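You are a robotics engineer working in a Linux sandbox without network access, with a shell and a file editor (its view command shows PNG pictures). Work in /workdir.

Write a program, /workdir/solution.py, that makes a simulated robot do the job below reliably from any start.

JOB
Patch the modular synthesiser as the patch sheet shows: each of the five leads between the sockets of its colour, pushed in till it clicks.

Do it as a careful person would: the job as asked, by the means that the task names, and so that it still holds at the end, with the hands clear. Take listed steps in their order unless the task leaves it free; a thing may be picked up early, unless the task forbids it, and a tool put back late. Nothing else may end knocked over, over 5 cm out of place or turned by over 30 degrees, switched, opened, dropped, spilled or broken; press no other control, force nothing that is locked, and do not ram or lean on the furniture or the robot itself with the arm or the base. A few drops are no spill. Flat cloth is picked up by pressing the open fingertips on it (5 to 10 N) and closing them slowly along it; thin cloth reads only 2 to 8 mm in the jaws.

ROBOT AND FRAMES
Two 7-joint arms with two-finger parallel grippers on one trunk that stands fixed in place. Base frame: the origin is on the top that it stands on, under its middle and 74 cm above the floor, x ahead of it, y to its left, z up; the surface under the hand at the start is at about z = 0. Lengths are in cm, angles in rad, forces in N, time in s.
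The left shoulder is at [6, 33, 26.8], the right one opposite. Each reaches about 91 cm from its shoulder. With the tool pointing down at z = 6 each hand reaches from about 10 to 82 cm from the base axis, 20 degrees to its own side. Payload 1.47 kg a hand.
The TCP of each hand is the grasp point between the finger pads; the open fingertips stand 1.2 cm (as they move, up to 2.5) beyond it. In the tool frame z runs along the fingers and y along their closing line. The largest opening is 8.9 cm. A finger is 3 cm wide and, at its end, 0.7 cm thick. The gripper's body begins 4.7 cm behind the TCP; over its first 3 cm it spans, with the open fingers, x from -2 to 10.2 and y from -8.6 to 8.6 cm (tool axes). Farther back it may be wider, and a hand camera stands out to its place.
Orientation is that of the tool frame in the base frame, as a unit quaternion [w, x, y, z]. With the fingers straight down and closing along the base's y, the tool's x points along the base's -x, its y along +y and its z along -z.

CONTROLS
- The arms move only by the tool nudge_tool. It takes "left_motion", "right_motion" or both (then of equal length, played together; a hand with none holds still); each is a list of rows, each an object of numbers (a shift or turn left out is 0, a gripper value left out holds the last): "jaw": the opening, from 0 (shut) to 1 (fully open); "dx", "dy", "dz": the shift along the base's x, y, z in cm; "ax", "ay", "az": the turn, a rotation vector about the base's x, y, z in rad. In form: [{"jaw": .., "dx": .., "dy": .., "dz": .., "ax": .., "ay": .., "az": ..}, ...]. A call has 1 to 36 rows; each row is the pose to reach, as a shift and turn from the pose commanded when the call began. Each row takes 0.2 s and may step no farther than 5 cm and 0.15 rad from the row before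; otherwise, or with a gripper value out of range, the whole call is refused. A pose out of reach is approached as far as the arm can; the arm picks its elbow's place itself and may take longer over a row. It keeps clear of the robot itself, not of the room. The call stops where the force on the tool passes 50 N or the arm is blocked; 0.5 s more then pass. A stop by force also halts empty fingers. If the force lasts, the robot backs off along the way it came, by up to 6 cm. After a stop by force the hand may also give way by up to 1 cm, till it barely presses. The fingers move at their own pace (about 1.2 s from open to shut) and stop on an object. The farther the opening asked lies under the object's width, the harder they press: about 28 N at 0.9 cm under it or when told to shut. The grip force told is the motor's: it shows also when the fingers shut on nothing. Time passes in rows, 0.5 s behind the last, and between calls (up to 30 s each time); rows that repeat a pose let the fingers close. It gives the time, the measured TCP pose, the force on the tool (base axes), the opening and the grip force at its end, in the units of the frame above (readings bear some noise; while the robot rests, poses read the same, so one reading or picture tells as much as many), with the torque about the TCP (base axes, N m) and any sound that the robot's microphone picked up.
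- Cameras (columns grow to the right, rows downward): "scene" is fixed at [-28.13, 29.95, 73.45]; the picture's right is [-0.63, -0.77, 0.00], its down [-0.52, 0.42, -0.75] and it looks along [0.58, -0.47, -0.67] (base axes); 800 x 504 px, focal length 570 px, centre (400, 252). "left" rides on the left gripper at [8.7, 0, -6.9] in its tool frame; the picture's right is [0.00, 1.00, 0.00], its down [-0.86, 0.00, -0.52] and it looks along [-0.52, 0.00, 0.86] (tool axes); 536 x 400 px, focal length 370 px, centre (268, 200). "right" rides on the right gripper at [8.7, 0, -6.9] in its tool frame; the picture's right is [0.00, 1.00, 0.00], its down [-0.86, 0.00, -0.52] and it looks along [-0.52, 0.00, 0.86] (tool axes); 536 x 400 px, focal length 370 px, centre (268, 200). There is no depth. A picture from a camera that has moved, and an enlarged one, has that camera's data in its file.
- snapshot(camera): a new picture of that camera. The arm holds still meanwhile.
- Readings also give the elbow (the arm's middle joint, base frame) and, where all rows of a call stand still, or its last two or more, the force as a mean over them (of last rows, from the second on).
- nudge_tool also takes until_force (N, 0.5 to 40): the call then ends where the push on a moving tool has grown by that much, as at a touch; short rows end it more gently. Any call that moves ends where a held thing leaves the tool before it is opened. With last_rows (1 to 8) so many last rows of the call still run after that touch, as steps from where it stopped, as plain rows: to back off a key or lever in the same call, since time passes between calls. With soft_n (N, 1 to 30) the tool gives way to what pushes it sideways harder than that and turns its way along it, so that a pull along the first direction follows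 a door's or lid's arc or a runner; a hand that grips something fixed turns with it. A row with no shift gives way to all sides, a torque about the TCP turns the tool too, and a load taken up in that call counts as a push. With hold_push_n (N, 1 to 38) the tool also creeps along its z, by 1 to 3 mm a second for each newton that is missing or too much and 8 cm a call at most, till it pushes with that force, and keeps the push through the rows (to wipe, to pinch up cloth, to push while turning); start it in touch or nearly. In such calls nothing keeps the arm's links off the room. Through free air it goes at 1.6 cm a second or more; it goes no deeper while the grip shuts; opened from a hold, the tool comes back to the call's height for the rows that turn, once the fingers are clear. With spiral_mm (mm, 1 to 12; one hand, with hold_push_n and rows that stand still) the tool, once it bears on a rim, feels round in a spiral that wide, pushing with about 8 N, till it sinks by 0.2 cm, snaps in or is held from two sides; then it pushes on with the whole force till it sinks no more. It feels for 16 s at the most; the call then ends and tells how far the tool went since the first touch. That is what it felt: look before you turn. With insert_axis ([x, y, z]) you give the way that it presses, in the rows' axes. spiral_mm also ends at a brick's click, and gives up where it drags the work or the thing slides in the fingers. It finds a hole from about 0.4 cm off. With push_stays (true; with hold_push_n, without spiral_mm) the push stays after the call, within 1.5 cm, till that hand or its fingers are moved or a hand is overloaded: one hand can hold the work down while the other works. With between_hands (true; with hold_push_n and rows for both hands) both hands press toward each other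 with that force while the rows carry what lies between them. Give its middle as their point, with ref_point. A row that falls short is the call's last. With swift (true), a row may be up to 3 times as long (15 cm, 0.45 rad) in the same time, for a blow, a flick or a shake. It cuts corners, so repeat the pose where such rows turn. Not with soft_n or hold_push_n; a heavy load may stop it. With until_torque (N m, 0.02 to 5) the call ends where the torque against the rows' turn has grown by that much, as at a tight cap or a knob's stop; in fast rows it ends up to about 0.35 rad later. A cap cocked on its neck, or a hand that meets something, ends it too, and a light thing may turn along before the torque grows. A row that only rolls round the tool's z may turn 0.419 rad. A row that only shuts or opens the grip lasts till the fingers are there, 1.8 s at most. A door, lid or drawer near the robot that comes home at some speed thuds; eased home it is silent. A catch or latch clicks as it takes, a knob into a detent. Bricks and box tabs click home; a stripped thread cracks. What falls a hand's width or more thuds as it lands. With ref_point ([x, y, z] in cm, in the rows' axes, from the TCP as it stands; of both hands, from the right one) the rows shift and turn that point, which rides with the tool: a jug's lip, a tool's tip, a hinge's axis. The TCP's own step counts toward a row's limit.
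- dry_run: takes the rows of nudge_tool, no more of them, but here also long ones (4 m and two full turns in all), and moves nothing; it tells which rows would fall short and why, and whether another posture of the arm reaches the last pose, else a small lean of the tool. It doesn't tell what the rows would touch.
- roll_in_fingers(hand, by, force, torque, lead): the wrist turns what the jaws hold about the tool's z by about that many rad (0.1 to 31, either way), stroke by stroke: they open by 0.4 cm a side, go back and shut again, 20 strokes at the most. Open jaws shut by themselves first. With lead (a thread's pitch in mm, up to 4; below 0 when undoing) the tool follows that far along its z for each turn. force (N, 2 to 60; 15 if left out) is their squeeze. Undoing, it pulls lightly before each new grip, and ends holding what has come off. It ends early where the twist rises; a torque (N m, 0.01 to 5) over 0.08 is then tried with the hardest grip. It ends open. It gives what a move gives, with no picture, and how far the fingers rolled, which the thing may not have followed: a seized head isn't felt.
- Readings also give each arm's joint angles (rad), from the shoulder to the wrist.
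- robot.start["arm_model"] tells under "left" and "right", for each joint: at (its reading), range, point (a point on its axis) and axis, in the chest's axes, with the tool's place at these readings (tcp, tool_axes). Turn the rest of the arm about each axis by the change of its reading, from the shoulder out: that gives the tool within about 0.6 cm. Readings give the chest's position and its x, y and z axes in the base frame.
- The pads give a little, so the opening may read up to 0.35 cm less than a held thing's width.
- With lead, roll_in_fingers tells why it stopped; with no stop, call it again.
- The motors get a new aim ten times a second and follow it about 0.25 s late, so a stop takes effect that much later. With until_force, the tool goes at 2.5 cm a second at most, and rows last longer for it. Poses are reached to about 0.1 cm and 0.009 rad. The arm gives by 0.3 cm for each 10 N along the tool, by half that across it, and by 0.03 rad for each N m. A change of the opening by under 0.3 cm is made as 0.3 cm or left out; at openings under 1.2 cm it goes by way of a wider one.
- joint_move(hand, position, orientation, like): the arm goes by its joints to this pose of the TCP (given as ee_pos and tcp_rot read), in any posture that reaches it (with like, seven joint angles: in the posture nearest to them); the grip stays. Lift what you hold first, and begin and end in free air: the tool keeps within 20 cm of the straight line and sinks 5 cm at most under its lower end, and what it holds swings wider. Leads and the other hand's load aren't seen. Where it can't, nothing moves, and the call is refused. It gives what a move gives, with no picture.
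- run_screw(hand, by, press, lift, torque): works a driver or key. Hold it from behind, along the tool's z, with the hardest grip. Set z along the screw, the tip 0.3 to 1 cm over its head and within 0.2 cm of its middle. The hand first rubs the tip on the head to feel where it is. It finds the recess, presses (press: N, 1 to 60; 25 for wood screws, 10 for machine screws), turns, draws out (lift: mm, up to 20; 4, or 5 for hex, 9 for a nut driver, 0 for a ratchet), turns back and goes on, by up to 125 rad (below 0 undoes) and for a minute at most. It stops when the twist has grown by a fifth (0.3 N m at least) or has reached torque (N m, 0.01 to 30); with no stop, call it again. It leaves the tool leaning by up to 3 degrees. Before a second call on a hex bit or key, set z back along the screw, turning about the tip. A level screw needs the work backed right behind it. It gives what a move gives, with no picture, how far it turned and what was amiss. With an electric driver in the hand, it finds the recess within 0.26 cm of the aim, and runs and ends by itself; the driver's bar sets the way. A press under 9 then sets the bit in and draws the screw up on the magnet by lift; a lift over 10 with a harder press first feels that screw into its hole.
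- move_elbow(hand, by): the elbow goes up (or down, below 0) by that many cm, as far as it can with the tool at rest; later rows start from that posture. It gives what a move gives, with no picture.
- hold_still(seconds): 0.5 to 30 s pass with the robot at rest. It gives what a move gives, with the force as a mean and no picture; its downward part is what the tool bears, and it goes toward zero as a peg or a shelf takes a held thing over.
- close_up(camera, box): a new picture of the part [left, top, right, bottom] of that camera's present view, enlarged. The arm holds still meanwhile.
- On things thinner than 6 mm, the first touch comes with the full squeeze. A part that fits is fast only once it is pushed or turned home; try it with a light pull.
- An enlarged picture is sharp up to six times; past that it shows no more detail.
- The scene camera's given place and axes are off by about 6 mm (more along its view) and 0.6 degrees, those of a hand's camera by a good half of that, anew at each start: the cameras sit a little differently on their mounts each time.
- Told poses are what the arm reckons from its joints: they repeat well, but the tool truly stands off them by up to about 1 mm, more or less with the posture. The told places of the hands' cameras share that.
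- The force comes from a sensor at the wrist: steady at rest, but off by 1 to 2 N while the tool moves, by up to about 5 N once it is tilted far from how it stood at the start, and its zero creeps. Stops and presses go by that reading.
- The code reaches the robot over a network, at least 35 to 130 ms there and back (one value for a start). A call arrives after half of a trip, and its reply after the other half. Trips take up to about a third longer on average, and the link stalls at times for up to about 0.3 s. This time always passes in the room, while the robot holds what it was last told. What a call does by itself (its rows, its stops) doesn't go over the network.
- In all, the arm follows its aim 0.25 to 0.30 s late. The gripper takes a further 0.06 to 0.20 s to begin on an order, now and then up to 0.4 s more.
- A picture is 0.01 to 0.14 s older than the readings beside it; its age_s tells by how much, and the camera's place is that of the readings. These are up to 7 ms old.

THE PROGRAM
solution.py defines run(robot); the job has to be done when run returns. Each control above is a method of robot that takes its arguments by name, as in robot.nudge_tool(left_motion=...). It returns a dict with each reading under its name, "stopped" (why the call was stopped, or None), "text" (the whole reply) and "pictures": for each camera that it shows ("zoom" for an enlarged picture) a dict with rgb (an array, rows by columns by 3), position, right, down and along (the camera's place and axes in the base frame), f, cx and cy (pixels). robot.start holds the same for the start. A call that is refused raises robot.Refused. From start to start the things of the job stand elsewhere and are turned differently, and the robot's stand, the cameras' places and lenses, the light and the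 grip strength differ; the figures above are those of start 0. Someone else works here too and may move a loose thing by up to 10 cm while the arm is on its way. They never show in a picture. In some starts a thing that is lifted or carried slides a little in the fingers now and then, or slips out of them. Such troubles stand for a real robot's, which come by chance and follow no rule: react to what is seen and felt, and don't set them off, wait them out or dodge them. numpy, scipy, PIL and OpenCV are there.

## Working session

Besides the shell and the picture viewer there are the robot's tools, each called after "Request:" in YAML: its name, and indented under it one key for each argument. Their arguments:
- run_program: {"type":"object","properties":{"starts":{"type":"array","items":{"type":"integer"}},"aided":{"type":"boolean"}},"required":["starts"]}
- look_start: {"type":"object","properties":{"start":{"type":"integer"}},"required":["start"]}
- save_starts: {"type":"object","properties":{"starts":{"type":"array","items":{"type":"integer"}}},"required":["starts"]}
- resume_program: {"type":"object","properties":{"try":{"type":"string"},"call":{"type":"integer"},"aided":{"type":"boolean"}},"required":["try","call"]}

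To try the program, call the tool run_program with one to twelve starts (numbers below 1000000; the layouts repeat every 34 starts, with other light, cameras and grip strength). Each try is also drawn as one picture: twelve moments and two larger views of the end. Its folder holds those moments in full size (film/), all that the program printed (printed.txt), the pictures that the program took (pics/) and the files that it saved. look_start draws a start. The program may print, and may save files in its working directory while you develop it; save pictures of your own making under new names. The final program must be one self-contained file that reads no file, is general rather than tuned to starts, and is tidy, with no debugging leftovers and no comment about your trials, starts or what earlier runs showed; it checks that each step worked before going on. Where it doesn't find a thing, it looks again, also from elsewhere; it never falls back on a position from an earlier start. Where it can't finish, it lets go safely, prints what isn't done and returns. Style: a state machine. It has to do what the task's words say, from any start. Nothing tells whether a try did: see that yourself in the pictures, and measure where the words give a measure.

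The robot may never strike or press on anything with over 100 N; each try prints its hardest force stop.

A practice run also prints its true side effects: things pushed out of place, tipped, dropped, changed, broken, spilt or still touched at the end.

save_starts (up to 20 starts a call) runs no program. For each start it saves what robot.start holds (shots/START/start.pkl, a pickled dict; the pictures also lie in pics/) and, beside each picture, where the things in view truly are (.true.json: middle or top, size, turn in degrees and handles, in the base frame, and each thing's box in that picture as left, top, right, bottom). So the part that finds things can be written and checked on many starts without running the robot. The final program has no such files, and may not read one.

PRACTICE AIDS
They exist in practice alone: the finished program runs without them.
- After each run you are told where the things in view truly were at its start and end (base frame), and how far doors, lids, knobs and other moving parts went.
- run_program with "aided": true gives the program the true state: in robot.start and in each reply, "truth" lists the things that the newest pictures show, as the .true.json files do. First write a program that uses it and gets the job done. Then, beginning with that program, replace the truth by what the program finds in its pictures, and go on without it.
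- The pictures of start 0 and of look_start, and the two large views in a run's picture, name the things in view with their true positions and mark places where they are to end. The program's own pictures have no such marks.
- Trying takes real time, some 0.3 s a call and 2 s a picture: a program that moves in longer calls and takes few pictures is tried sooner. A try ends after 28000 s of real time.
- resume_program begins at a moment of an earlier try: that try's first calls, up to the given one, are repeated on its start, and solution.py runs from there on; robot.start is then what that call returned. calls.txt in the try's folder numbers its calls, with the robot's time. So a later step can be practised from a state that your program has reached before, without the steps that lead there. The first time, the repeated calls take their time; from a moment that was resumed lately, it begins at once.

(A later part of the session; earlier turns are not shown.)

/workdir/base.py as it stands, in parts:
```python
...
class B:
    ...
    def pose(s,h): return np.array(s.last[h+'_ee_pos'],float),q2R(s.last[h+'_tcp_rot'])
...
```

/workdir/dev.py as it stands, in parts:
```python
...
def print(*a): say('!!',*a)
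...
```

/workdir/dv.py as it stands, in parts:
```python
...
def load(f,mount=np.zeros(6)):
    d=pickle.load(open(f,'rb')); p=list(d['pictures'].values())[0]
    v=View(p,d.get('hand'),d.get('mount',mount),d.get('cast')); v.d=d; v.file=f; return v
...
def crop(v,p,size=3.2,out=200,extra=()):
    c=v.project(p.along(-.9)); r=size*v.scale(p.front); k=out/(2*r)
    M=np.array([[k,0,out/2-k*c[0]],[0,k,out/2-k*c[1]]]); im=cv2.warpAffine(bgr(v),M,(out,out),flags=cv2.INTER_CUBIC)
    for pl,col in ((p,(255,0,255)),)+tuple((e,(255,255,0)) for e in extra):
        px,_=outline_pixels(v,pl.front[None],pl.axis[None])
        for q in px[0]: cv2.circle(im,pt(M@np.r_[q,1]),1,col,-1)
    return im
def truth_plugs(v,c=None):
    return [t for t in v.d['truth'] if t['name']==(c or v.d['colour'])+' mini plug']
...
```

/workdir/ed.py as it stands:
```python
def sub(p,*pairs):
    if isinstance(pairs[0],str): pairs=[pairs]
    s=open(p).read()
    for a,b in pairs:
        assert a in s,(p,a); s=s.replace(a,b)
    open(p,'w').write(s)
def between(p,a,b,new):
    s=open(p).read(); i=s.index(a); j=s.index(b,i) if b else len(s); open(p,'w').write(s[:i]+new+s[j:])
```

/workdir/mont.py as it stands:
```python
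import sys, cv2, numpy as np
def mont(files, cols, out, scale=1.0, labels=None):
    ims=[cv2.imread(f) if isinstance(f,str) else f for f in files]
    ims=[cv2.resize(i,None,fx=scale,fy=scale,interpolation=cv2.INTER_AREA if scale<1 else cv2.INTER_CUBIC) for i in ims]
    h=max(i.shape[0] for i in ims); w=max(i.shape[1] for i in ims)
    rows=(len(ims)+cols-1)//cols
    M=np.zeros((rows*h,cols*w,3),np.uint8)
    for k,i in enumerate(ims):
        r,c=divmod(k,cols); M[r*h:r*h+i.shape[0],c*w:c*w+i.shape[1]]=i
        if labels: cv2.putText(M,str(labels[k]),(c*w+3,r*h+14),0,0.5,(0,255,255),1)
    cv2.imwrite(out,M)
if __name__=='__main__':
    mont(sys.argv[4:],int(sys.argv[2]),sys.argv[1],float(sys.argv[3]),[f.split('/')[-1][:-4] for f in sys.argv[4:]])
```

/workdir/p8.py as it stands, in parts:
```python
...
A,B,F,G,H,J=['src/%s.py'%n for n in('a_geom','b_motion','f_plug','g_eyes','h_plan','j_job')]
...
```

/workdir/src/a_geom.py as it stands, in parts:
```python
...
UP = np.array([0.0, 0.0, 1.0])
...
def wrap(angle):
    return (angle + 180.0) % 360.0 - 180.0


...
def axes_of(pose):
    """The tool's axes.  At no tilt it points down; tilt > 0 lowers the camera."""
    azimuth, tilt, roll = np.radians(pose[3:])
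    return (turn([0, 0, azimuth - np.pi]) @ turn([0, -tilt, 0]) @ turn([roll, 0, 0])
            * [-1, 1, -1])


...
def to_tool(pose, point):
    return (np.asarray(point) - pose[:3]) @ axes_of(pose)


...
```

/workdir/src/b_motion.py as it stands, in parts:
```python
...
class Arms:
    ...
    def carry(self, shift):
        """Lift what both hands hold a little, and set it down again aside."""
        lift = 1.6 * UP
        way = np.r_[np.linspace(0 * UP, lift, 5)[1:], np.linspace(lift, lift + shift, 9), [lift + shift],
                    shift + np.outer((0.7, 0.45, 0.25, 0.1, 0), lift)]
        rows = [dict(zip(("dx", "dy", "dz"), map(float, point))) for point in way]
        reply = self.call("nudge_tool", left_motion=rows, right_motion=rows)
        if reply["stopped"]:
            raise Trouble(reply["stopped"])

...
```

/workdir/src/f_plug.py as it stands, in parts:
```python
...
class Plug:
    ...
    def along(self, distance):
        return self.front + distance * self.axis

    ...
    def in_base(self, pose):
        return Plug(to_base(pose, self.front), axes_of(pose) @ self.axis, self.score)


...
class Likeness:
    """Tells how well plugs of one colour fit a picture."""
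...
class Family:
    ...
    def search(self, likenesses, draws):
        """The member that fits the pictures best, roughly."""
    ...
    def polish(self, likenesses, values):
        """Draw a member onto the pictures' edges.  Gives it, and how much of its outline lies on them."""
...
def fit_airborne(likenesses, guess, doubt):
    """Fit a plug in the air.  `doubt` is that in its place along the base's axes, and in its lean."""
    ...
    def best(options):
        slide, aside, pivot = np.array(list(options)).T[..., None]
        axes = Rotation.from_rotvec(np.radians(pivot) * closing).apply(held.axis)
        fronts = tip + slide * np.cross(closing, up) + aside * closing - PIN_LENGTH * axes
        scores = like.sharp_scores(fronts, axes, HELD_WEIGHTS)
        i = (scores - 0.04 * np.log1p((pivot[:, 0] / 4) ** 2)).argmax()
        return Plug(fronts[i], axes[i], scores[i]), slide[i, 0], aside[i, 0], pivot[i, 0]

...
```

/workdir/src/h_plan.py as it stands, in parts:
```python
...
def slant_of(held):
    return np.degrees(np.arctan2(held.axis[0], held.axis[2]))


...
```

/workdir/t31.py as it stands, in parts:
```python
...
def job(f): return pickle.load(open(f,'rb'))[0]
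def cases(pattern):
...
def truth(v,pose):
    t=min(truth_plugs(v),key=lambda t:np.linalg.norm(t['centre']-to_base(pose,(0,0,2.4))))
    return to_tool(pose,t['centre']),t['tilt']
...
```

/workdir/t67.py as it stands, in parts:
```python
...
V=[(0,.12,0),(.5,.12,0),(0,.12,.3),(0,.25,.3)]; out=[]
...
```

```bash
cd /workdir && sed -i 's/(0.7, 0.45, 0.25, 0.1, 0), lift/(0.7, 0.45, 0.25, 0.1, -0.05), lift/' src/b_motion.py && cat sc.py seg.sh && bash seg.sh 028_start42 70 175 200 | head -40; ls runs/028_start42/*.pkl | sed 's/.*\///' | tr '\n' ' '
```

```text
# usage: sc.py run:call ... -> montage of the scene pictures taken at (or just after) those log call numbers, or views 'run:vN'
from dv import *
ims=[]
for a in sys.argv[1:]:
    r,n=a.split(':'); D=glob.glob('runs/%s_start%s'%tuple(r.split('s')))[0]
    if n[0]=='v':
        f=min(glob.glob(D+'/v[0-9]*'),key=lambda f:abs(int(os.path.basename(f)[1:4])-int(n[1:]))); im=cv2.resize(bgr(load(f)),(536,400)); lab=os.path.basename(f)
    else:
        fs=sorted(glob.glob(D+'/pics/*_scene.png'),key=lambda f:int(os.path.basename(f).split('_')[0]))[1:]
        st=[(l.split()[0],int(l.split()[1][1:])) for l in open(D+'/log.txt') if l[0].isupper() and l.split()[1][0]=='#']
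        ends=[(b[1],a[0]) for a,b in zip(st,st[1:]+[('',9999)]) if a[0] not in('CHOOSE','SURVEY')][:len(fs)]
        k=min(range(len(ends)),key=lambda k:abs(ends[k][0]-int(n))); im=cv2.imread(fs[k])[50:450,130:666]; lab='after %s #%d'%ends[k][::-1]
    im=(255*(im/255.)**.75).astype(np.uint8); im=cv2.resize(im,(480,358),interpolation=cv2.INTER_AREA); cv2.putText(im,r+' '+lab,(4,16),0,.5,(255,0,255)); ims.append(im)
ims+=[ims[0]*0]*(-len(ims)%3 if len(ims)>3 else 0)
cv2.imwrite('tmp/a.png',np.vstack([np.hstack(ims[i:i+3]) for i in range(0,len(ims),3)]))
# usage: seg.sh run from to : log lines for states whose call number lies in from..to
awk -v a=$2 -v b=$3 '/^[A-Z]/{n=substr($2,2)+0} n>=a && n<=b' runs/$1/log.txt | grep -v "^CHOOSE" | sed "s/stopped in row [0-9]* (\w* hand): //; s/the force on the tool changed by as much as[^[]*/TOUCH /; s/it sank and bears again[^[]*/SANK /; s/the force on the tool passed its limit/LIMIT/; s/\[\] \[(//; s/ real=[0-9]*//" | cut -c1-${4:-130}
INSERT_FIRST #95 t=195 white left 
   #100 TOUCH 'right', [14.06, -14.01, 9.4], [1.3, -0.8, 0.6], 1.24)] d-0.12
   #102 held_plug 0.72 [-0.32 -0.02  3.66] [0.41 0.   0.91] err [-0.02 -0.03 -0.03] tilt 0/1
   #106 standing 0.73 [ 14.17 -13.43   5.3 ] [-0. -0. -1.] err [-0.03 -0.03  0.  ] tilt 0/1
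   #113  ['heard: snap'] [('right', [14.78, -13.64, 7.63], [1.7, -1.0, 7.7], 1.24)] d1.38
   PRESS az-20 0.90[-1 -0 6|-5 6] 0.94[1 -3 8|-3 7] 0.98[0 -2 10|-5 4] 1.06[-1 -3 13|-5 -0] 1.38[1 -1 8|-8 4]! 1.38[4 -1 -0|-9 4]
   #116 standing 0.75 [ 14.17 -13.43   4.88] [-0. -0. -1.] err [-0.03 -0.03 -0.02] tilt 0/0
TAKE #120 t=232 white left 
   plug_in_air none
!! TAKE: the white plug is not to be seen
RECOVER #128 t=241 white left 
TAKE #136 t=254 white left 
   plug_in_air none
!! TAKE: the white plug is not to be seen
RECOVER #145 t=262 white left 
TAKE #153 t=274 white left 
   plug_in_air none
!! TAKE: the white plug is not to be seen
RECOVER #162 t=282 white left 
TAKE #170 t=294 white left 
   plug_in_air none
!! TAKE: the white plug is not to be seen
v009_survey_None.pkl v011_survey_None.pkl v013_survey_None.pkl v015_survey_None.pkl v017_survey_None.pkl v019_survey_None.pkl v021_survey_None.pkl v023_survey_None.pkl v026_survey_None.pkl v032_survey_None.pkl v034_survey_None.pkl v036_survey_None.pkl v038_survey_None.pkl v041_survey_None.pkl v043_survey_None.pkl v045_survey_None.pkl v050_pick_white.pkl v056_pick_white.pkl v062_pick_white.pkl v077_catch_white.pkl v079_catch_white.pkl v082_catch_white.pkl v084_catch_white.pkl v087_catch_white.pkl v089_catch_white.pkl v091_catch_white.pkl v098_insert_first_white.pkl v102_insert_first_white.pkl v106_insert_first_white.pkl v116_insert_first_white.pkl v125_take_white.pkl v127_take_white.pkl v142_take_white.pkl v144_take_white.pkl v159_take_white.pkl v161_take_white.pkl v176_take_white.pkl v178_take_white.pkl 
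```

```bash
cd /workdir && sed -n '/def plug_in_air/,/def held_plug/p' src/g_eyes.py; sed -n '/^def fit_air\|^def fit_in_air\|^class Likeness/,/^def fit_held/p' src/f_plug.py | head -150
```

```text
    def plug_in_air(self, hand, colour, guess, poses, doubt, earlier=()):
        """Fit a plug to pictures from some poses.  Gives it (None if it is not seen) and their likenesses."""
        likenesses = list(earlier)
        for pose in poses:
            self.arms.move({hand: pose}, rest=1)
            view = self.look(hand, guess.along(-1.2), 11 + 1.5 * doubt[0] ** 2)
            likenesses.append(Likeness(view, colour, guess.front, 0.6 if colour == "white" else 1.0))
        plug = fit_airborne(likenesses, guess, doubt)
        return plug if plug.score > (0.45 if colour == "white" else 0.6) else None, likenesses

    def held_plug(self, hand, colour, held, tip_level):
class Likeness:
    """Tells how well plugs of one colour fit a picture."""

    BLURS = (0.16, 0.07, 0.03)

    def __init__(self, view, colour, near, ink=1.0):
        self.view, self.colour, self.ink = view, colour, ink
        self.scale = view.scale(near)
        layers = np.dstack([ink_of(view, colour, self.scale), np.log(view.rgb + 12)])
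        self.sigmas = [max(0.5, blur * self.scale) for blur in self.BLURS]
        self.layers = [cv2.GaussianBlur(layers, (0, 0), s) for s in self.sigmas]

    def steps(self, fronts, axes, level):
        """The steps in ink and in brightness across each part of many plugs' outlines."""
        pixels, outward = outline_pixels(self.view, fronts, axes)
        reach = outward * (self.sigmas[level] + 0.7)
        steps = sample(self.layers[level], pixels - reach) - sample(self.layers[level], pixels + reach)
        steps = np.moveaxis(steps, -1, 0) @ PARTS
        return steps[0], np.abs(steps[1:]).max(0)

    def __call__(self, fronts, axes, level):
        """The scores of many plugs, at one degree of blur."""
        inks, edges = self.steps(fronts, axes, level)
        if self.colour == "white":  # in the shade, a white face is as grey as the table
            face_shows = ((self.view.place - fronts) * axes).sum(1) > 0
            inks[:, FAR_RIM] = np.maximum(inks[:, FAR_RIM], -inks[:, NEAR_RIM] * face_shows)
            edges[:, FAR_RIM] = np.maximum(edges[:, FAR_RIM], edges[:, NEAR_RIM] * face_shows)
        ink = 0.7 * inks @ INK_WEIGHTS + 0.3 * inks[:, SIDES + [FAR_RIM]].min(1)
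        return self.ink * ink + (1 - self.ink / 2) * (edges / (edges + 0.05 + 0.1 * self.ink)) @ EDGE_WEIGHTS

    def sharp_scores(self, fronts, axes, weights):
        """The scores of many plugs close by, mainly by the edges along chosen parts of their outlines."""
        inks, edges = self.steps(fronts, axes, 2)
        return edges / (edges + 0.12) @ weights + (self.colour != "white") * 0.5 * inks @ INK_WEIGHTS

    def edges(self, plug, reach):
        """The picture's edges near a plug's outline: their pixels, directions and weights."""
        pixels, outward = (a[0] for a in outline_pixels(self.view, plug.front[None], plug.axis[None]))
        offsets = np.arange(-1.5 * reach * self.scale - 3, 1.5 * reach * self.scale + 3, 0.25)
        across = pixels[:, None] + offsets[:, None] * outward[:, None]
        along = 0.03 * self.scale * outward[:, None, ::-1] * (1, -1)
        colours = np.mean([sample(self.view.rgb, across + k * along) for k in (-1, 0, 1)], 0)
        slopes = np.linalg.norm(ndimage.gaussian_filter1d(colours, 3.5, 1, order=1), axis=-1)
        slopes *= 4 / (colours.mean((1, 2))[:, None] + 25)
        peaks = (slopes == ndimage.maximum_filter1d(slopes, 7, 1)) * np.minimum(slopes, 0.1 + 0.2 * slopes)
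        best = (peaks * np.exp(-(offsets / (reach * self.scale)) ** 2))[:, 3:-3].argmax(1) + 3
        strength = slopes[np.arange(len(best)), best]
        facing = unit(self.view.place - plug.front) @ plug.axis
        shows = np.select([OUTLINE[0] == NEAR_RIM, np.isin(OUTLINE[0], GUARD_RIMS)],
                          [facing > 0.1, facing < -0.15], True) & self.view.covers(pixels, 4)
        return pixels + offsets[best, None] * outward, outward, shows * strength / (strength + 0.03)


class Family:
    """The plugs near a guess.  `spread` holds the doubt in its place as three vectors, `leans` that in its axis as two."""

    def __init__(self, guess, spread, leans):
        self.guess, self.spread, self.leans = guess, np.asarray(spread), np.asarray(leans)

    def plugs(self, values):
        axes = self.guess.axis + values[:, 3:] @ self.leans
        axes /= np.linalg.norm(axes, axis=1, keepdims=True)
        return self.guess.along(-BARREL_LENGTH / 2) + values[:, :3] @ self.spread + BARREL_LENGTH / 2 * axes, axes

    def plug(self, values, score=0.0):
        return Plug(*(a[0] for a in self.plugs(values[None])), score)

    def scores(self, likenesses, values, level):
        fronts, axes = self.plugs(values)
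        return np.mean([like(fronts, axes, level) for like in likenesses], 0) - 0.004 * (values ** 2).sum(1)

    def search(self, likenesses, draws):
        """The member that fits the pictures best, roughly."""
        random = np.random.default_rng(0)
        values = random.normal(size=(draws, 5))
        middles = self.guess.along(-BARREL_LENGTH / 2) + values[:, :3] @ self.spread
        inks = np.min([like.view.sample(middles, like.layers[0][..., 0]) for like in likenesses], 0)
        values = values[np.argsort(-inks)[:7000]]
        best = values[self.scores(likenesses, values, 0).argmax()]
        size = np.r_[np.minimum(1, 0.3 / np.linalg.norm(self.spread, axis=1)),
                     np.minimum(1, 0.15 / np.linalg.norm(self.leans, axis=1))]
        shape = np.diag(size)
        for level in (0, 0, 0, 1, 1, 1, 1, 2, 2, 2, 2):
            values = best + random.normal(size=(200, 5)) @ shape
            top = values[np.argsort(-self.scores(likenesses, values, level))[:25]]
            shape = np.linalg.cholesky((top - best).T @ (top - best) / 25 + np.diag(0.04 * size) ** 2).T
            best = top.mean(0)
        return best

    def polish(self, likenesses, values):
        """Draw a member onto the pictures' edges.  Gives it, and how much of its outline lies on them."""
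        def misses(values):
            fronts, axes = self.plugs(values[None])
            return np.concatenate([((outline_pixels(like.view, fronts, axes)[0][0] - pixels) * outward).sum(1) / like.scale
                                   for like, (pixels, outward, _) in zip(likenesses, edges)])

        for reach in (0.1, 0.07, 0.05, 0.04, 0.04):
            edges = [like.edges(self.plug(values), reach) for like in likenesses]
            strengths = np.concatenate([weights for _, _, weights in edges])
            slopes = np.array([misses(values + 0.01 * step) - misses(values) for step in np.eye(5)]).T / 0.01
            miss, change = misses(values), np.zeros(5)
            for _ in range(5):
                weights = strengths / (1 + ((miss + slopes @ change) / (0.35 * reach)) ** 2) ** 2 / 0.03 ** 2
                change = -np.linalg.solve(slopes.T * weights @ slopes + np.eye(5), slopes.T * weights @ miss + values)
            values = values + change
        support = (strengths / (1 + (misses(values) / 0.015) ** 2)).sum() - 0.15 * values @ values
        return values, support / len(strengths)

    def fit(self, likenesses, draws, starts=()):
        """The member that fits the pictures best.  The polishing also sets out from those in `starts`."""
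        rough = self.search(likenesses, draws)
        values, support = max((self.polish(likenesses, rough + change) for change in (0, *starts)),
                              key=lambda fit: fit[1])
        return self.plug(values, self.scores(likenesses, values[None], 2)[0] / 2 + support)


def lying_family(guess, doubt):
    """The plugs that lie about level near a guess."""
    across = np.cross(UP, guess.axis)
    return Family(guess, [doubt * guess.axis, doubt * across, 0.07 * UP], [0.25 * across, 0.04 * UP])


def fit_airborne(likenesses, guess, doubt):
    """Fit a plug in the air.  `doubt` is that in its place along the base's axes, and in its lean."""
    across = unit(np.cross(guess.axis, (1, 0, 0)))
    *spread, lean = doubt
    family = Family(guess, np.diag(spread), np.radians(lean) * np.array([across, np.cross(guess.axis, across)]))
    draws = int(400 + 40 * np.prod(spread) * lean ** 2)
    return family.fit(likenesses, draws, 6 / lean * np.r_[np.eye(5)[3:], -np.eye(5)[3:]])


def fit_held(like, held, pose, tip_level):
```

```bash
cd /workdir && python sc.py 028s42:v125 028s42:v127 028s42:128 028s42:v142 028s42:v144 028s42:120; cat dv.py | head -30
```

```text
import pickle,sys,time,glob,os,json
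for _f in sorted(glob.glob('/workdir/src/[a-z]_*.py')): exec(compile(open(_f).read(),_f,'exec'))
from mont import mont
np.set_printoptions(precision=2,suppress=True,linewidth=170)
def load(f,mount=np.zeros(6)):
    d=pickle.load(open(f,'rb')); p=list(d['pictures'].values())[0]
    v=View(p,d.get('hand'),d.get('mount',mount),d.get('cast')); v.d=d; v.file=f; return v
def bgr(v): return np.clip(v.rgb if hasattr(v,'rgb') else v,0,255).astype(np.uint8)[...,::-1].copy()
def pt(p,k=1): return tuple(int(round(x*k)) for x in p)
def draw(im,v,p,c=(255,0,255),k=1):
    px,_=outline_pixels(v,p.front[None],p.axis[None])
    for q in px[0]: cv2.circle(im,pt(q+.5-.5/k,k),1 if k>1 else 0,c,-1)
    return im
def crop(v,p,size=3.2,out=200,extra=()):
    c=v.project(p.along(-.9)); r=size*v.scale(p.front); k=out/(2*r)
    M=np.array([[k,0,out/2-k*c[0]],[0,k,out/2-k*c[1]]]); im=cv2.warpAffine(bgr(v),M,(out,out),flags=cv2.INTER_CUBIC)
    for pl,col in ((p,(255,0,255)),)+tuple((e,(255,255,0)) for e in extra):
        px,_=outline_pixels(v,pl.front[None],pl.axis[None])
        for q in px[0]: cv2.circle(im,pt(M@np.r_[q,1]),1,col,-1)
    return im
def truth_plugs(v,c=None):
    return [t for t in v.d['truth'] if t['name']==(c or v.d['colour'])+' mini plug']
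def logline(D,n,what):
    import re
    for l in open(D+'/log.txt'):
        m=re.match(r'\s+#(\d+) %s (\S+) \[(.*?)\] \[(.*?)\]'%what,l)
        if m and int(m.group(1))==n: return Plug([float(x) for x in m.group(3).split()],[float(x) for x in m.group(4).split()],float(m.group(2)))
```

View /workdir/tmp/a.png

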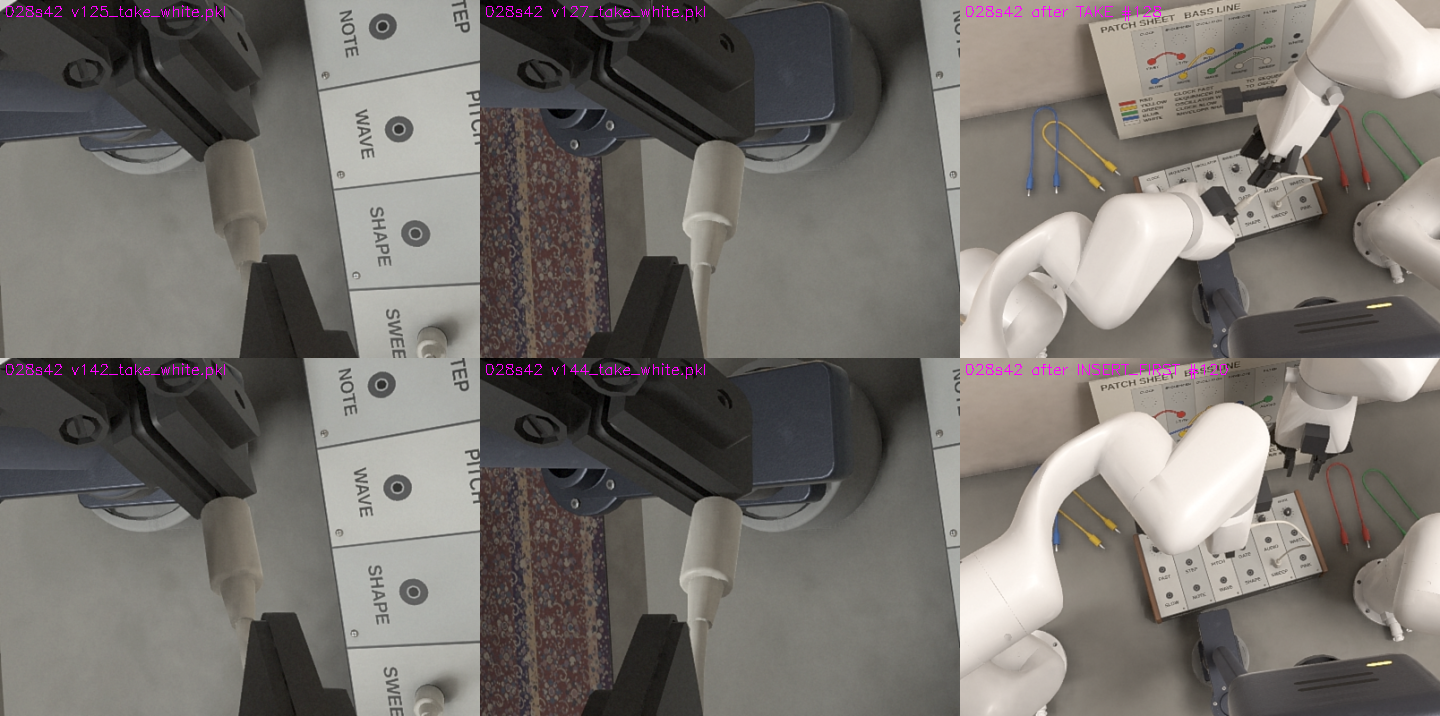

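```bash
cd /workdir && cat t31.py | head -30; cat > t73.py <<'EOF'
from t31 import *
def air(run,state,views,doubt=(.4,.4,.4,9)):
    D='runs/'+run; j=job(D+'/job%03d.pk'%state); V=[load(glob.glob(D+'/v%03d_*'%n)[0]) for n in views]
    g=j.pinched.in_base(V[0].d['pose'][j.holder]); c=j.colour
    Ls=[Likeness(v,c,g.front,.6 if c=='white' else 1) for v in V]; p=fit_airborne(Ls,g,doubt)
    t=min(truth_plugs(V[-1]),key=lambda t:np.linalg.norm(t['centre']-g.front))
    print(run,state,'%.2f'%p.score,'lik',[round(float(l(p.front[None],p.axis[None],2)[0]),2) for l in Ls],'err',p.along(-.9)-t['centre'],'guess err',g.along(-.9)-t['centre'],'tilt %.0f/%d'%(np.degrees(np.arccos(-p.axis[2])),t['tilt']))
    return np.hstack([crop(v,p,extra=[g]) for v in V])
if __name__=='__main__':
    cv2.imwrite('tmp/a.png',np.hstack([air('028_start42',120,(125,127)),air('028_start42',136,(142,144)),air('028_start42',170,(176,178))]))
EOF
python t73.py; grep -h -A3 "^TAKE.* white" runs/02[3-8]*/log.txt | grep plug_in_air | awk '{print $3}' | sort | tr '\n' ' '
```

```text
from dv import *
import types
m=sys.modules['solmod']=types.ModuleType('solmod')
for k,v in list(globals().items()):
    if isinstance(v,type): setattr(m,k,v)
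def job(f): return pickle.load(open(f,'rb'))[0]
def cases(pattern):
    for D in sorted(glob.glob(pattern)):
        L=open(D+'/log.txt').read().split('\n')
        for i,l in enumerate(L):
            if l.startswith('INSERT'):
                n=int(l.split()[1][1:]); seg=[]
                for x in L[i+1:]:
                    if not x.startswith('  '): break
                    seg.append(x)
                k=[i for i,x in enumerate(seg) if 'held_plug' in x]
                if not k: continue
                k=k[0]; j=job(D+'/job%03d.pk'%n); v=load(glob.glob(D+'/v%03d_*'%int(seg[k].split()[0][1:]))[0])
                z=float(re.search(r"\[\('\w+', \[\S+ \S+ (\S+)\]",seg[k-1]).group(1)); pose=v.d['pose'][v.d['hand']]
                yield D[5:8]+'s'+D.split('start')[1]+'#%d'%n,j,v,pose,PANEL_Z+pose[2]-z
def truth(v,pose):
    t=min(truth_plugs(v),key=lambda t:np.linalg.norm(t['centre']-to_base(pose,(0,0,2.4))))
    return to_tool(pose,t['centre']),t['tilt']
PIV=(-15,-10,-6,-3,0,3,6,10,15)
def curve(like,held,pose,tip_level):
    closing, up = np.array([0.0, 1.0, 0.0]), UP @ axes_of(pose); fits=[]
    for pivot in PIV:
        axis = turn(np.radians(pivot) * closing) @ held.axis
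        tip = held.along(-BARREL_LENGTH / 2) + (BARREL_LENGTH / 2 + PIN_LENGTH) * axis
        sight = tip - like.view.place
028_start42 120 0.33 lik [0.29, 0.35] err [-0.63 -0.07  0.56] guess err [-0.03  0.09  0.04] tilt 49/52
028_start42 136 0.34 lik [0.27, 0.36] err [-0.63 -0.09  0.49] guess err [0.02 0.07 0.06] tilt 55/52
028_start42 170 0.32 lik [0.22, 0.31] err [-0.6  -0.08  0.46] guess err [ 0.    0.09 -0.01] tilt 48/52
     0.49 0.56 0.59 0.60 0.61 0.63 0.64 0.64 0.65 0.66 0.67 0.67 0.67 0.68 0.68 0.69 0.69 0.69 0.70 0.71 0.72 0.73 0.74 0.75 0.76 0.77 0.77 0.77 0.78 0.78 0.80 0.82 0.83 
```

View /workdir/tmp/a.png

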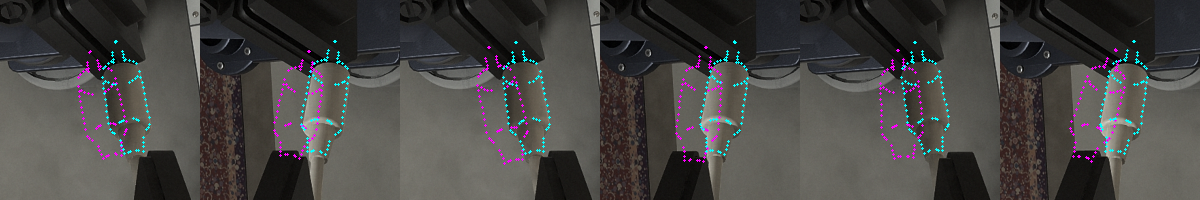

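```bash
cd /workdir && sed -n '/^def ink_of/,/^def /p' src/f_plug.py src/c_view.py | head -30; bash seg.sh 028_start50 45 270 170 | grep -v "PRESS\|standing\|snap" | head -60; ls runs/028_start50/*catch*.pkl | sed 's/.*\/v//;s/_.*//' | tr '\n' ' '
```

```text
def ink_of(view, colour, scale):
    """How well each pixel matches a lead's colour, from 0 to 1."""
    logs = np.log(cv2.GaussianBlur(view.rgb / view.cast, (0, 0), max(0.5, 0.015 * scale)) + 12)
    a, b = np.moveaxis(logs @ CHROMA, -1, 0)
    strength = np.hypot(a, b)
    if colour == "white":
        light = logs.mean(-1)
        small = cv2.resize(light, None, fx=2.5 / scale, fy=2.5 / scale, interpolation=cv2.INTER_AREA)
        ground = cv2.resize(ndimage.median_filter(small, 13, mode="reflect"), light.shape[::-1])
        ink = np.clip((light - ground) / 0.4, 0, 1) * np.clip((0.26 - strength) / 0.12, 0, 1)
    else:
        hue, full = TINTS[colour]
        off = np.abs(wrap(np.degrees(np.arctan2(b, a)) - hue))
        ink = np.minimum(strength / full, 1) * np.clip((30 - off) / 14, 0, 1)
    return ink.astype(np.float32)


def outline():
CLEAR #45 t=81 white left ['barrel', (0, -25)]
   #48 refine_lying 0.93 [20.49 42.42  0.65] [-0.96  0.29  0.06] err [ 0.05 -0.04 -0.  ] tilt 93/90
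PICK #58 t=110 white left ['pin', (0, 0)]
   #61 refine_lying 1.09 [27.82 48.9   0.6 ] [-0.84  0.55 -0.01] err [ 0.07 -0.09  0.01] tilt 89/90
CATCH #68 t=140 white left 
   #78 plug_in_air 0.52 [20.66  9.47 21.92] [-0.1  -0.06 -0.99] err [-0.15 -0.27  0.21] tilt 7/5
   #80 plug_in_air 0.58 [20.76  9.54 21.85] [-0.06 -0.06 -1.  ] err [-0.09 -0.2   0.15] tilt 5/5
!! CATCH: the right hand does not hold the white plug
RECOVER #84 t=162 white left 
CATCH #91 t=173 white left 
   plug_in_air none
   plug_in_air none
   plug_in_air none
!! CATCH: the white plug does not hang in view
RECOVER #112 t=202 white left 
CATCH #120 t=214 white left 
   #131 plug_in_air 0.73 [22.    9.84 21.47] [-0.07  0.06 -1.  ] err [-0.14 -0.02  0.07] tilt 5/5
   #133 plug_in_air 0.82 [22.01  9.82 21.44] [-0.05  0.05 -1.  ] err [-0.15 -0.02  0.04] tilt 4/5
!! CATCH: the right hand does not hold the white plug
RECOVER #137 t=235 white left 
CATCH #146 t=248 white left 
   plug_in_air none
   #159 plug_in_air 0.76 [22.2   9.24 21.83] [-0.07  0.   -1.  ] err [-0.13 -0.06  0.13] tilt 4/4
   #161 plug_in_air 0.71 [22.21  9.25 21.8 ] [-0.06  0.02 -1.  ] err [-0.13 -0.07  0.1 ] tilt 4/4
INSERT_FIRST #165 t=275 white left 
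   #170 TOUCH 'right', [20.37, -12.29, 9.42], [0.3, -0.4, 0.8], 1.15)] d-0.11
   #172 held_plug 0.74 [-0.32 -0.02  3.66] [0.45 0.   0.89] err [-0.29 -0.03  0.12] tilt 3/1
   #174 TOUCH 'right', [21.93, -12.13, 8.46], [0.1, -0.5, 0.9], 1.15)] d0.87
TAKE #193 t=312 white left 
   #200 plug_in_air 0.63 [17.24 -1.34 23.66] [-0.28  0.8  -0.53] err [-0.1   0.04 -0.06] tilt 58/60
INSERT_SECOND #208 t=334 white left 
   #213 TOUCH 'right', [17.91, -5.83, 9.15], [0.0, 1.1, 0.6], 1.15)] d0.09
   #215 held_plug 0.71 [ 0.3  -0.11  2.98] [0.34 0.   0.94] err [-0.07 -0.19  0.04] tilt 4/2
   #217 TOUCH 'right', [19.34, -5.41, 8.98], [-0.5, 2.0, 0.4], 1.15)] d0.13
   #219 SANK 'right', [19.31, -5.41, 8.19], [-0.1, 1.6, 1.2], 1.15)] d0.93
PICK #236 t=369 green right ['pin', (0, 0)]
   #240 refine_lying 0.87 [ 33.45 -35.83   0.59] [-0.9  -0.43 -0.01] err [-0.04  0.06 -0.  ] tilt 90/90
CATCH #247 t=405 green right 
   #256 plug_in_air 0.63 [ 20.88 -15.3   21.6 ] [-0.06 -0.09 -0.99] err [-0.17 -0.92 -0.1 ] tilt 6/5
   plug_in_air none
!! CATCH: the green plug does not hang still
076 078 080 099 101 104 106 109 111 129 131 133 152 154 157 159 161 254 256 258 
```

```bash
cd /workdir && python sc.py 028s50:v78 028s50:v80 028s50:84 028s50:v101 028s50:v133 028s50:137 028s50:v254 028s50:v256 028s50:v258; sed -n '78,84p;131,137p' runs/028_start50/calls.txt | tr '\n' ';'
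```

```text
78 153.8 s close_up;79 155.4 s nudge_tool;80 155.5 s close_up;81 157.6 s nudge_tool;82 159.7 s nudge_tool;83 161.5 s nudge_tool;84 161.6 s snapshot;131 226.8 s close_up;132 228.6 s nudge_tool;133 228.7 s close_up;134 231.0 s nudge_tool;135 233.1 s nudge_tool;136 234.9 s nudge_tool;137 235.0 s snapshot;
```

View /workdir/tmp/a.png

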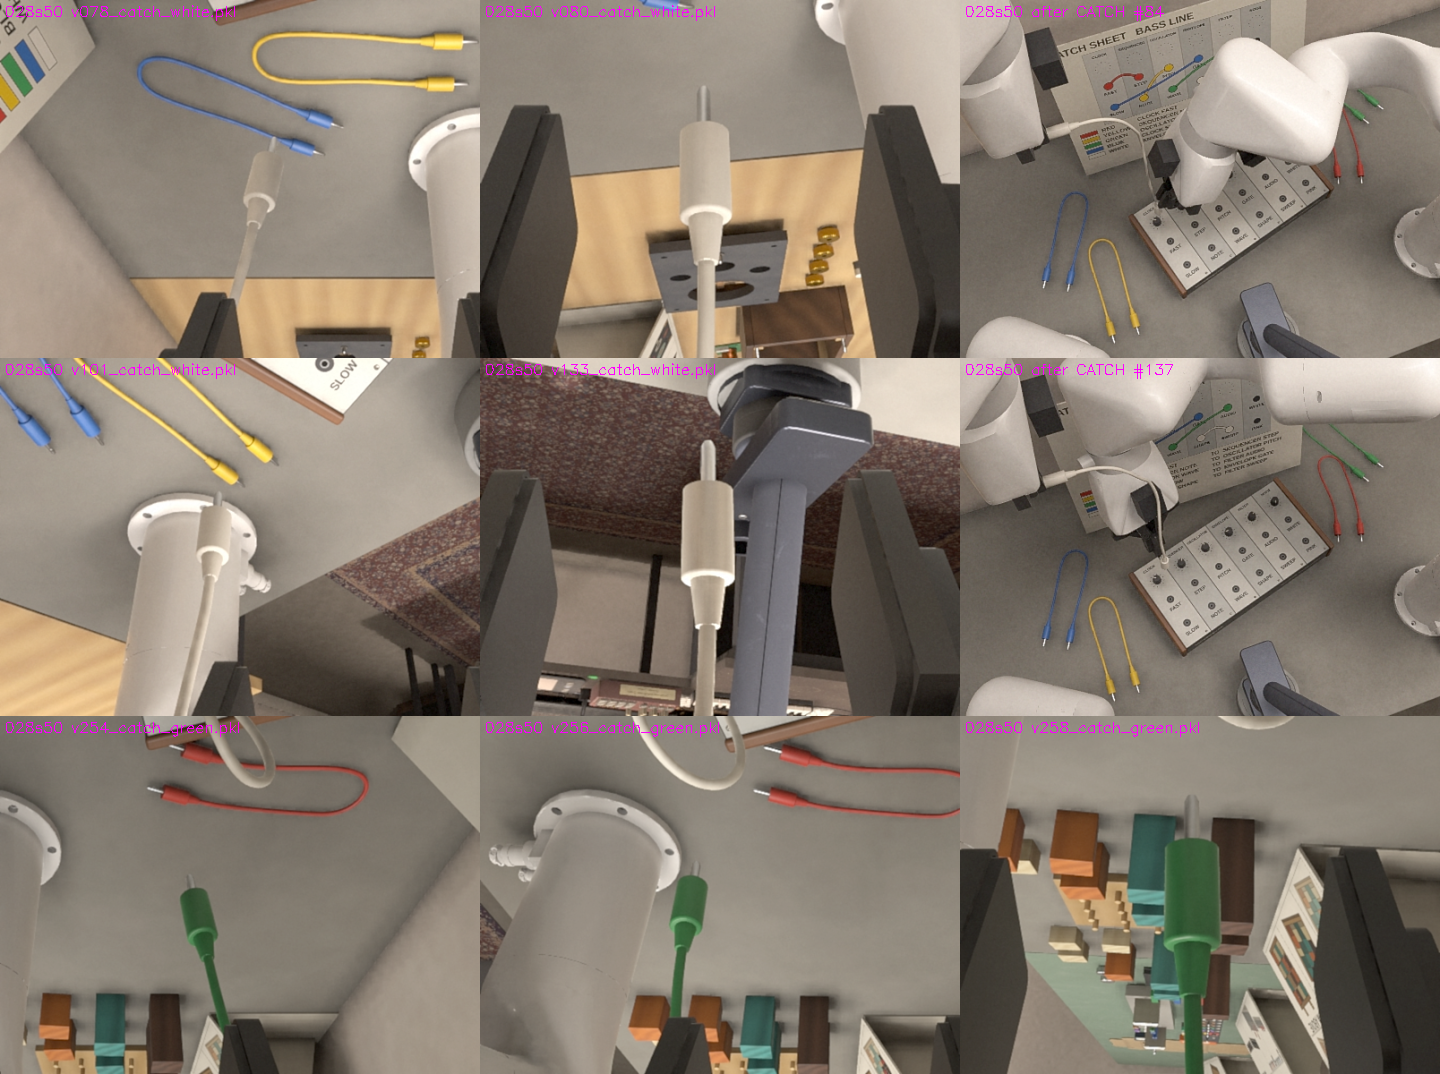

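```bash
cd /workdir && python - <<'EOF'
from t31 import *
for r,n in(('50',84),('50',137),('50',165),('61',155),('61',183)):
    fs=sorted(glob.glob('runs/028_start%s/job*.pk'%r)); f=min([f for f in fs if int(f[-6:-3])>=n]); j=job(f); print(f,j.state,j.arms.width,{h:p.round(1) for h,p in j.arms.pose.items()},j.held and (j.held.front,j.held.axis))
EOF
ls runs/028_start50/pics | grep scene | tr '\n' ' '; bash seg.sh 028_start61 150 330 170 | grep -v "PRESS\|standing\|snap" | head -60
```

```text
runs/028_start50/job084.pk State.RECOVER {'left': 0.36, 'right': 0.59} {'left': array([ 22. ,  21. ,  52. , 450.2,  -0. ,  -0.2]), 'right': array([ 20.9,   8.2,  25.1, -91.6,  22.7,   3.9])} None
runs/028_start50/job137.pk State.RECOVER {'left': 0.36, 'right': 0.0} {'left': array([ 23.3,  21. ,  51.8, 450.2,  -0. ,  -0.2]), 'right': array([23.7, 10. , 24.5, 16.4, 25.8, -4. ])} None
runs/028_start50/job165.pk State.INSERT_FIRST {'left': 0.32, 'right': 1.15} {'left': array([ 18.4,  20.2,  52.1, 475.2,   0.2,  -0.1]), 'right': array([  21.6,    7.9,   24.9, -121.7,   22.8,    4.1])} (array([-0.11, -0.  ,  3.44]), array([ 0.4 , -0.  ,  0.92]))
runs/028_start61/job155.pk State.PICK {'left': 2.01, 'right': 2.38} {'left': array([25. , 50. , 40. , 45. , -0.1,  0. ]), 'right': array([  29.1,  -44.6,   15.3, -503.1,  -35.8,   -0.3])} None
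runs/028_start61/job183.pk State.PICK {'left': 2.01, 'right': 8.88} {'left': array([25. , 50. , 40. , 45. , -0.1,  0. ]), 'right': array([  25. ,  -50. ,   40. , -405. ,   -0.1,   -0. ])} None
000_scene.json 000_scene.png 074_scene.json 074_scene.png 087_scene.json 087_scene.png 105_scene.json 105_scene.png 113_scene.json 113_scene.png 136_scene.json 136_scene.png 145_scene.json 145_scene.png 163_scene.json 163_scene.png 173_scene.json 173_scene.png 193_scene.json 193_scene.png 223_scene.json 223_scene.png 239_scene.json 239_scene.png 268_scene.json 268_scene.png 280_scene.json 280_scene.png 292_scene.json 292_scene.png PICK #155 t=273 green right ['pin', (0, 0)]
   #158 refine_lying 0.98 [ 28.02 -45.82   0.59] [-0.66 -0.75 -0.01] err [ 0.02 -0.04  0.  ] tilt 89/90
   #161 TOUCH 'right', [26.94, -47.16, 3.13], [0.0, 0.3, 0.2], 1.95)] 
!! PICK: the right hand does not hold the green plug
RECOVER #164 t=286 green right 
SEARCH #170 t=296 green right 
   [22.87  8.54  0.  ] -19.290079745160774 set() {'red': [([30.0, -14.0],), ([27.0, -17.0],)], 'yellow': [([29.0, 32.0], 'blue'), ([28.0, 36.0],)], 'green': [([21.0, -28.
PICK #183 t=316 green right ['pin', (0, 0)]
   #186 refine_lying 0.92 [ 28.04 -45.8    0.68] [-0.66 -0.75  0.07] err [ 0.03 -0.03  0.02] tilt 94/90
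   #189 TOUCH 'right', [26.93, -47.07, 3.19], [-0.4, 0.2, 0.2], 1.95)] 
!! PICK: the right hand does not hold the green plug
RECOVER #192 t=330 green right 
SEARCH #198 t=340 green right 
   [22.88  8.51  0.  ] -19.281043172234156 set() {'red': [([30.0, -14.0],), ([28.0, -17.0],)], 'yellow': [([29.0, 32.0], 'blue'), ([28.0, 36.0],)], 'green': [([21.0, -28.
PICK #211 t=359 yellow left ['pin', (0, -8)]
   #214 refine_lying 0.95 [27.71 36.07  0.68] [-0.97 -0.24  0.06] err [0.08 0.09 0.03] tilt 93/90
CATCH #221 t=392 yellow left 
   #231 plug_in_air 0.92 [21.29 19.98 22.69] [-0.03  0.03 -1.  ] err [ 0.02 -0.05  0.09] tilt 3/3
   #233 plug_in_air 0.91 [21.3  20.   22.67] [-0.03  0.04 -1.  ] err [ 0.03 -0.04  0.07] tilt 3/3
INSERT_FIRST #237 t=414 yellow left 
   #242 TOUCH 'right', [23.41, 9.75, 9.41], [0.1, 0.0, 0.5], 1.25)] d-0.04
   #244 held_plug 0.94 [-0.45 -0.    3.71] [0.4  0.   0.92] err [-0.02 -0.08  0.06] tilt 0/1
TAKE #278 t=464 yellow left 
   #285 plug_in_air 1.00 [24.24 20.66 23.62] [ 0.    0.8  -0.61] err [ 0.04  0.04 -0.13] tilt 53/53
!! TAKE: the yellow plug has turned in the fingers
RECOVER #286 t=474 yellow left 
TAKE #294 t=487 yellow left 
   #304 plug_in_air 0.86 [24.13 20.69 23.75] [ 0.03  0.84 -0.55] err [ 0.01  0.04 -0.16] tilt 57/55
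INSERT_SECOND #311 t=509 yellow left 
!! INSERT_SECOND: the right hand fell short
```

```bash
cd /workdir && python - <<'EOF'
import cv2,numpy as np
a=cv2.imread('runs/028_start50/pics/105_scene.png')[130:330,200:400]; b=cv2.imread('runs/028_start50/pics/163_scene.png')[130:330,200:400]; c=cv2.imread('runs/028_start50/pics/193_scene.png')[130:330,200:400]
cv2.imwrite('tmp/a.png',cv2.resize(np.hstack([a,b,c]),None,fx=2.4,fy=2.4,interpolation=cv2.INTER_CUBIC))
EOF
sed -n '/^HAND_BALLS/,/^RADII/p' src/a_geom.py | head -30
```

```text
HAND_BALLS = np.array([
    (0, 0, -14, 4.3, 0), (0, 0, -10, 4.0, 0), (0, 2.6, -7, 2.4, 0), (0, -2.6, -7, 2.4, 0),
    (-3.8, 0, -10.2, 2.2, 0), (6.2, 0, -10.2, 1.4, 0), (9.0, 0, -7.3, 2.3, 0),
    (0, 3.4, -4, 1.6, 0.36), (0, -3.4, -4, 1.6, -0.36),
    (0, 0.9, -1.2, 1.6, 0.5), (0, -0.9, -1.2, 1.6, -0.5),
    (0.8, 0.3, 1.6, 0.75, 0.5), (0.8, -0.3, 1.6, 0.75, -0.5),
    (-0.8, 0.3, 1.6, 0.75, 0.5), (-0.8, -0.3, 1.6, 0.75, -0.5)])
RADII = np.r_[ARM_BALLS[:, 4], HAND_BALLS[:, 3]]
```

View /workdir/tmp/a.png

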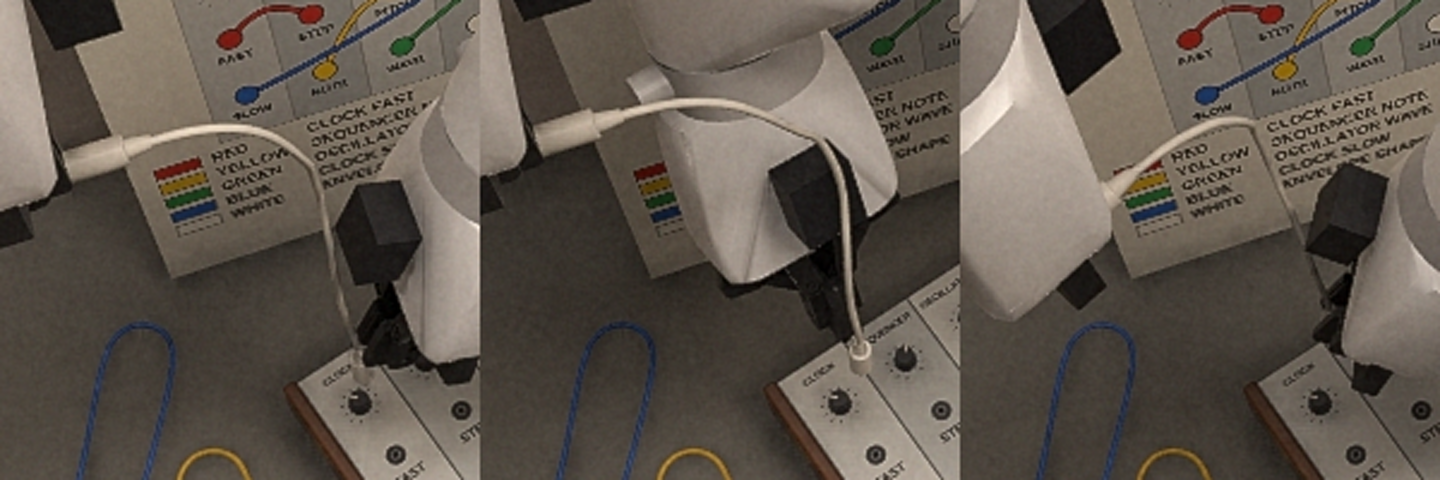

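```bash
cd /workdir && cat > t74.py <<'EOF'
from t31 import *
R=[]
for name,j,v,pose,tip in cases('runs/02[4-8]_*'):
    if j.state.name!='INSERT_FIRST' or j.setbacks: continue
    try: c,tl=truth(v,pose)
    except Exception: continue
    h=j.held; e=c-h.along(-.9); perp=np.array([h.axis[2],0,-h.axis[0]]); P=j.arms.pose[j.inserter]; H=j.arms.pose[j.holder]
    lean=np.degrees(np.arccos(-axes_of(P)[2,2])); cordx=to_tool(P,h.in_base(P).front+12*UP)[0]
    R.append((round(slant_of(h)),lean,e@perp,e@h.axis,wrap(P[3]-H[3]-180),name,j.colour,h.along(-.9)[0]))
R=[r for r in R if r[0]>=23]
for s in(24,26,28):
  for lo,hi in((0,21),(21,22.5),(22.5,24),(24,26),(26,40)):
    X=[r for r in R if abs(r[0]-s)<1 and lo<=r[1]<hi]
    if X: print(s,lo,hi,len(X),'push',np.sort([round(r[2],1) for r in X]))
print([(r[5],r[6],round(r[4]),round(r[2],1)) for r in R if r[2]<-.45])
print('by bearing',[(b,np.mean([r[2] for r in R if abs(abs(r[4])-b)<10]).round(2),sum(abs(abs(r[4])-b)<10 for r in R)) for b in(0,25)])
EOF
python t74.py 2>&1 | tail -20
```

```text
numpy/_core/fromnumeric.py:3860: RuntimeWarning: Mean of empty slice.
  return _methods._mean(a, axis=axis, dtype=dtype,
numpy/_core/_methods.py:144: RuntimeWarning: invalid value encountered in scalar divide
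  ret = ret.dtype.type(ret / rcount)
24 22.5 24 1 push [0.]
24 24 26 8 push [-0.7 -0.7 -0.6 -0.6 -0.5 -0.4 -0.4  0.1]
24 26 40 39 push [-0.5 -0.4 -0.4 -0.4 -0.4 -0.4 -0.4 -0.3 -0.3 -0.3 -0.3 -0.3 -0.3 -0.3 -0.3 -0.3 -0.3 -0.3 -0.3 -0.3 -0.2 -0.2 -0.2 -0.2 -0.2 -0.1 -0.1 -0.1 -0.1 -0.1 -0.1 -0.1 -0.
 -0.  -0.  -0.  -0.   0.1  0.2]
[('027s44#381', 'red', -1, np.float64(-0.5)), ('027s45#77', 'white', -2, np.float64(-0.5)), ('027s53#71', 'white', 1, np.float64(-0.6)), ('027s61#295', 'yellow', -1, np.float64(-0.7)), ('027s65#74', 'white', 1, np.float64(-0.7)), ('027s65#151', 'green', -2, np.float64(-0.6))]
by bearing [(0, np.float64(-0.24), np.int64(50)), (25, np.float64(nan), np.int64(0))]
```

```bash
cd /workdir && cat > p12.py <<'EOF'
from ed import *
sub('src/f_plug.py',('''        """The member that fits the pictures best.  The polishing also sets out from those in `starts`."""
        rough = self.search(likenesses, draws)
        values, support = max((self.polish(likenesses, rough + change) for change in (0, *starts)),
''','''        """The member that fits the pictures best.  The polishing also sets out from the guess and from `starts`."""
        rough = self.search(likenesses, draws)
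        values, support = max((self.polish(likenesses, rough + change) for change in (0, -rough, *starts)),
'''))
EOF
python p12.py; python t73.py; grep -n "\.fit(" src/*.py; cat tr.sh; bash seg.sh 028_start59 236 270 170 | grep -v "PRESS\|standing\|snap" | head; python sc.py 028s61:v158 028s61:164 028s61:v186 028s61:v285 028s61:311 028s61:340
```

```text
028_start42 120 0.51 lik [0.35, 0.4] err [-0.02  0.07 -0.05] guess err [-0.03  0.09  0.04] tilt 50/52
028_start42 136 0.66 lik [0.31, 0.48] err [-0.01 -0.01  0.01] guess err [0.02 0.07 0.06] tilt 52/52
028_start42 170 0.56 lik [0.36, 0.44] err [ 0.    0.03 -0.04] guess err [ 0.    0.09 -0.01] tilt 51/52
src/f_plug.py:233:    return family.fit(likenesses, draws, 6 / lean * np.r_[np.eye(5)[3:], -np.eye(5)[3:]])
src/g_eyes.py:129:            guess, plug = plug, lying_family(plug, 0.4).fit([like], 600, np.outer((0.5, 1.0, 1.5), (1, 0, 0, 0, 0)))
# usage: tr.sh runprefix -> troubles per run
for d in runs/$1*; do echo "== $(basename $d): $(grep '^END' $d/log.txt | sed 's/{.*}//' | cut -c1-24) $(grep -c . $d/log.txt)"; awk '/^[A-Z]/{n=$2; c=$5" "$6} /^!!/{sub(/^!! /,""); print "  "n" "substr(c,1,12)" "substr($0,1,80)}' $d/log.txt; done
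CATCH #243 t=484 green right 
   plug_in_air none
   #258 plug_in_air 0.91 [ 26.16 -15.74  25.94] [-0.07  0.34 -0.94] err [ 0.03 -0.05 -0.02] tilt 21/23
!! CATCH: the green plug hangs awry
```

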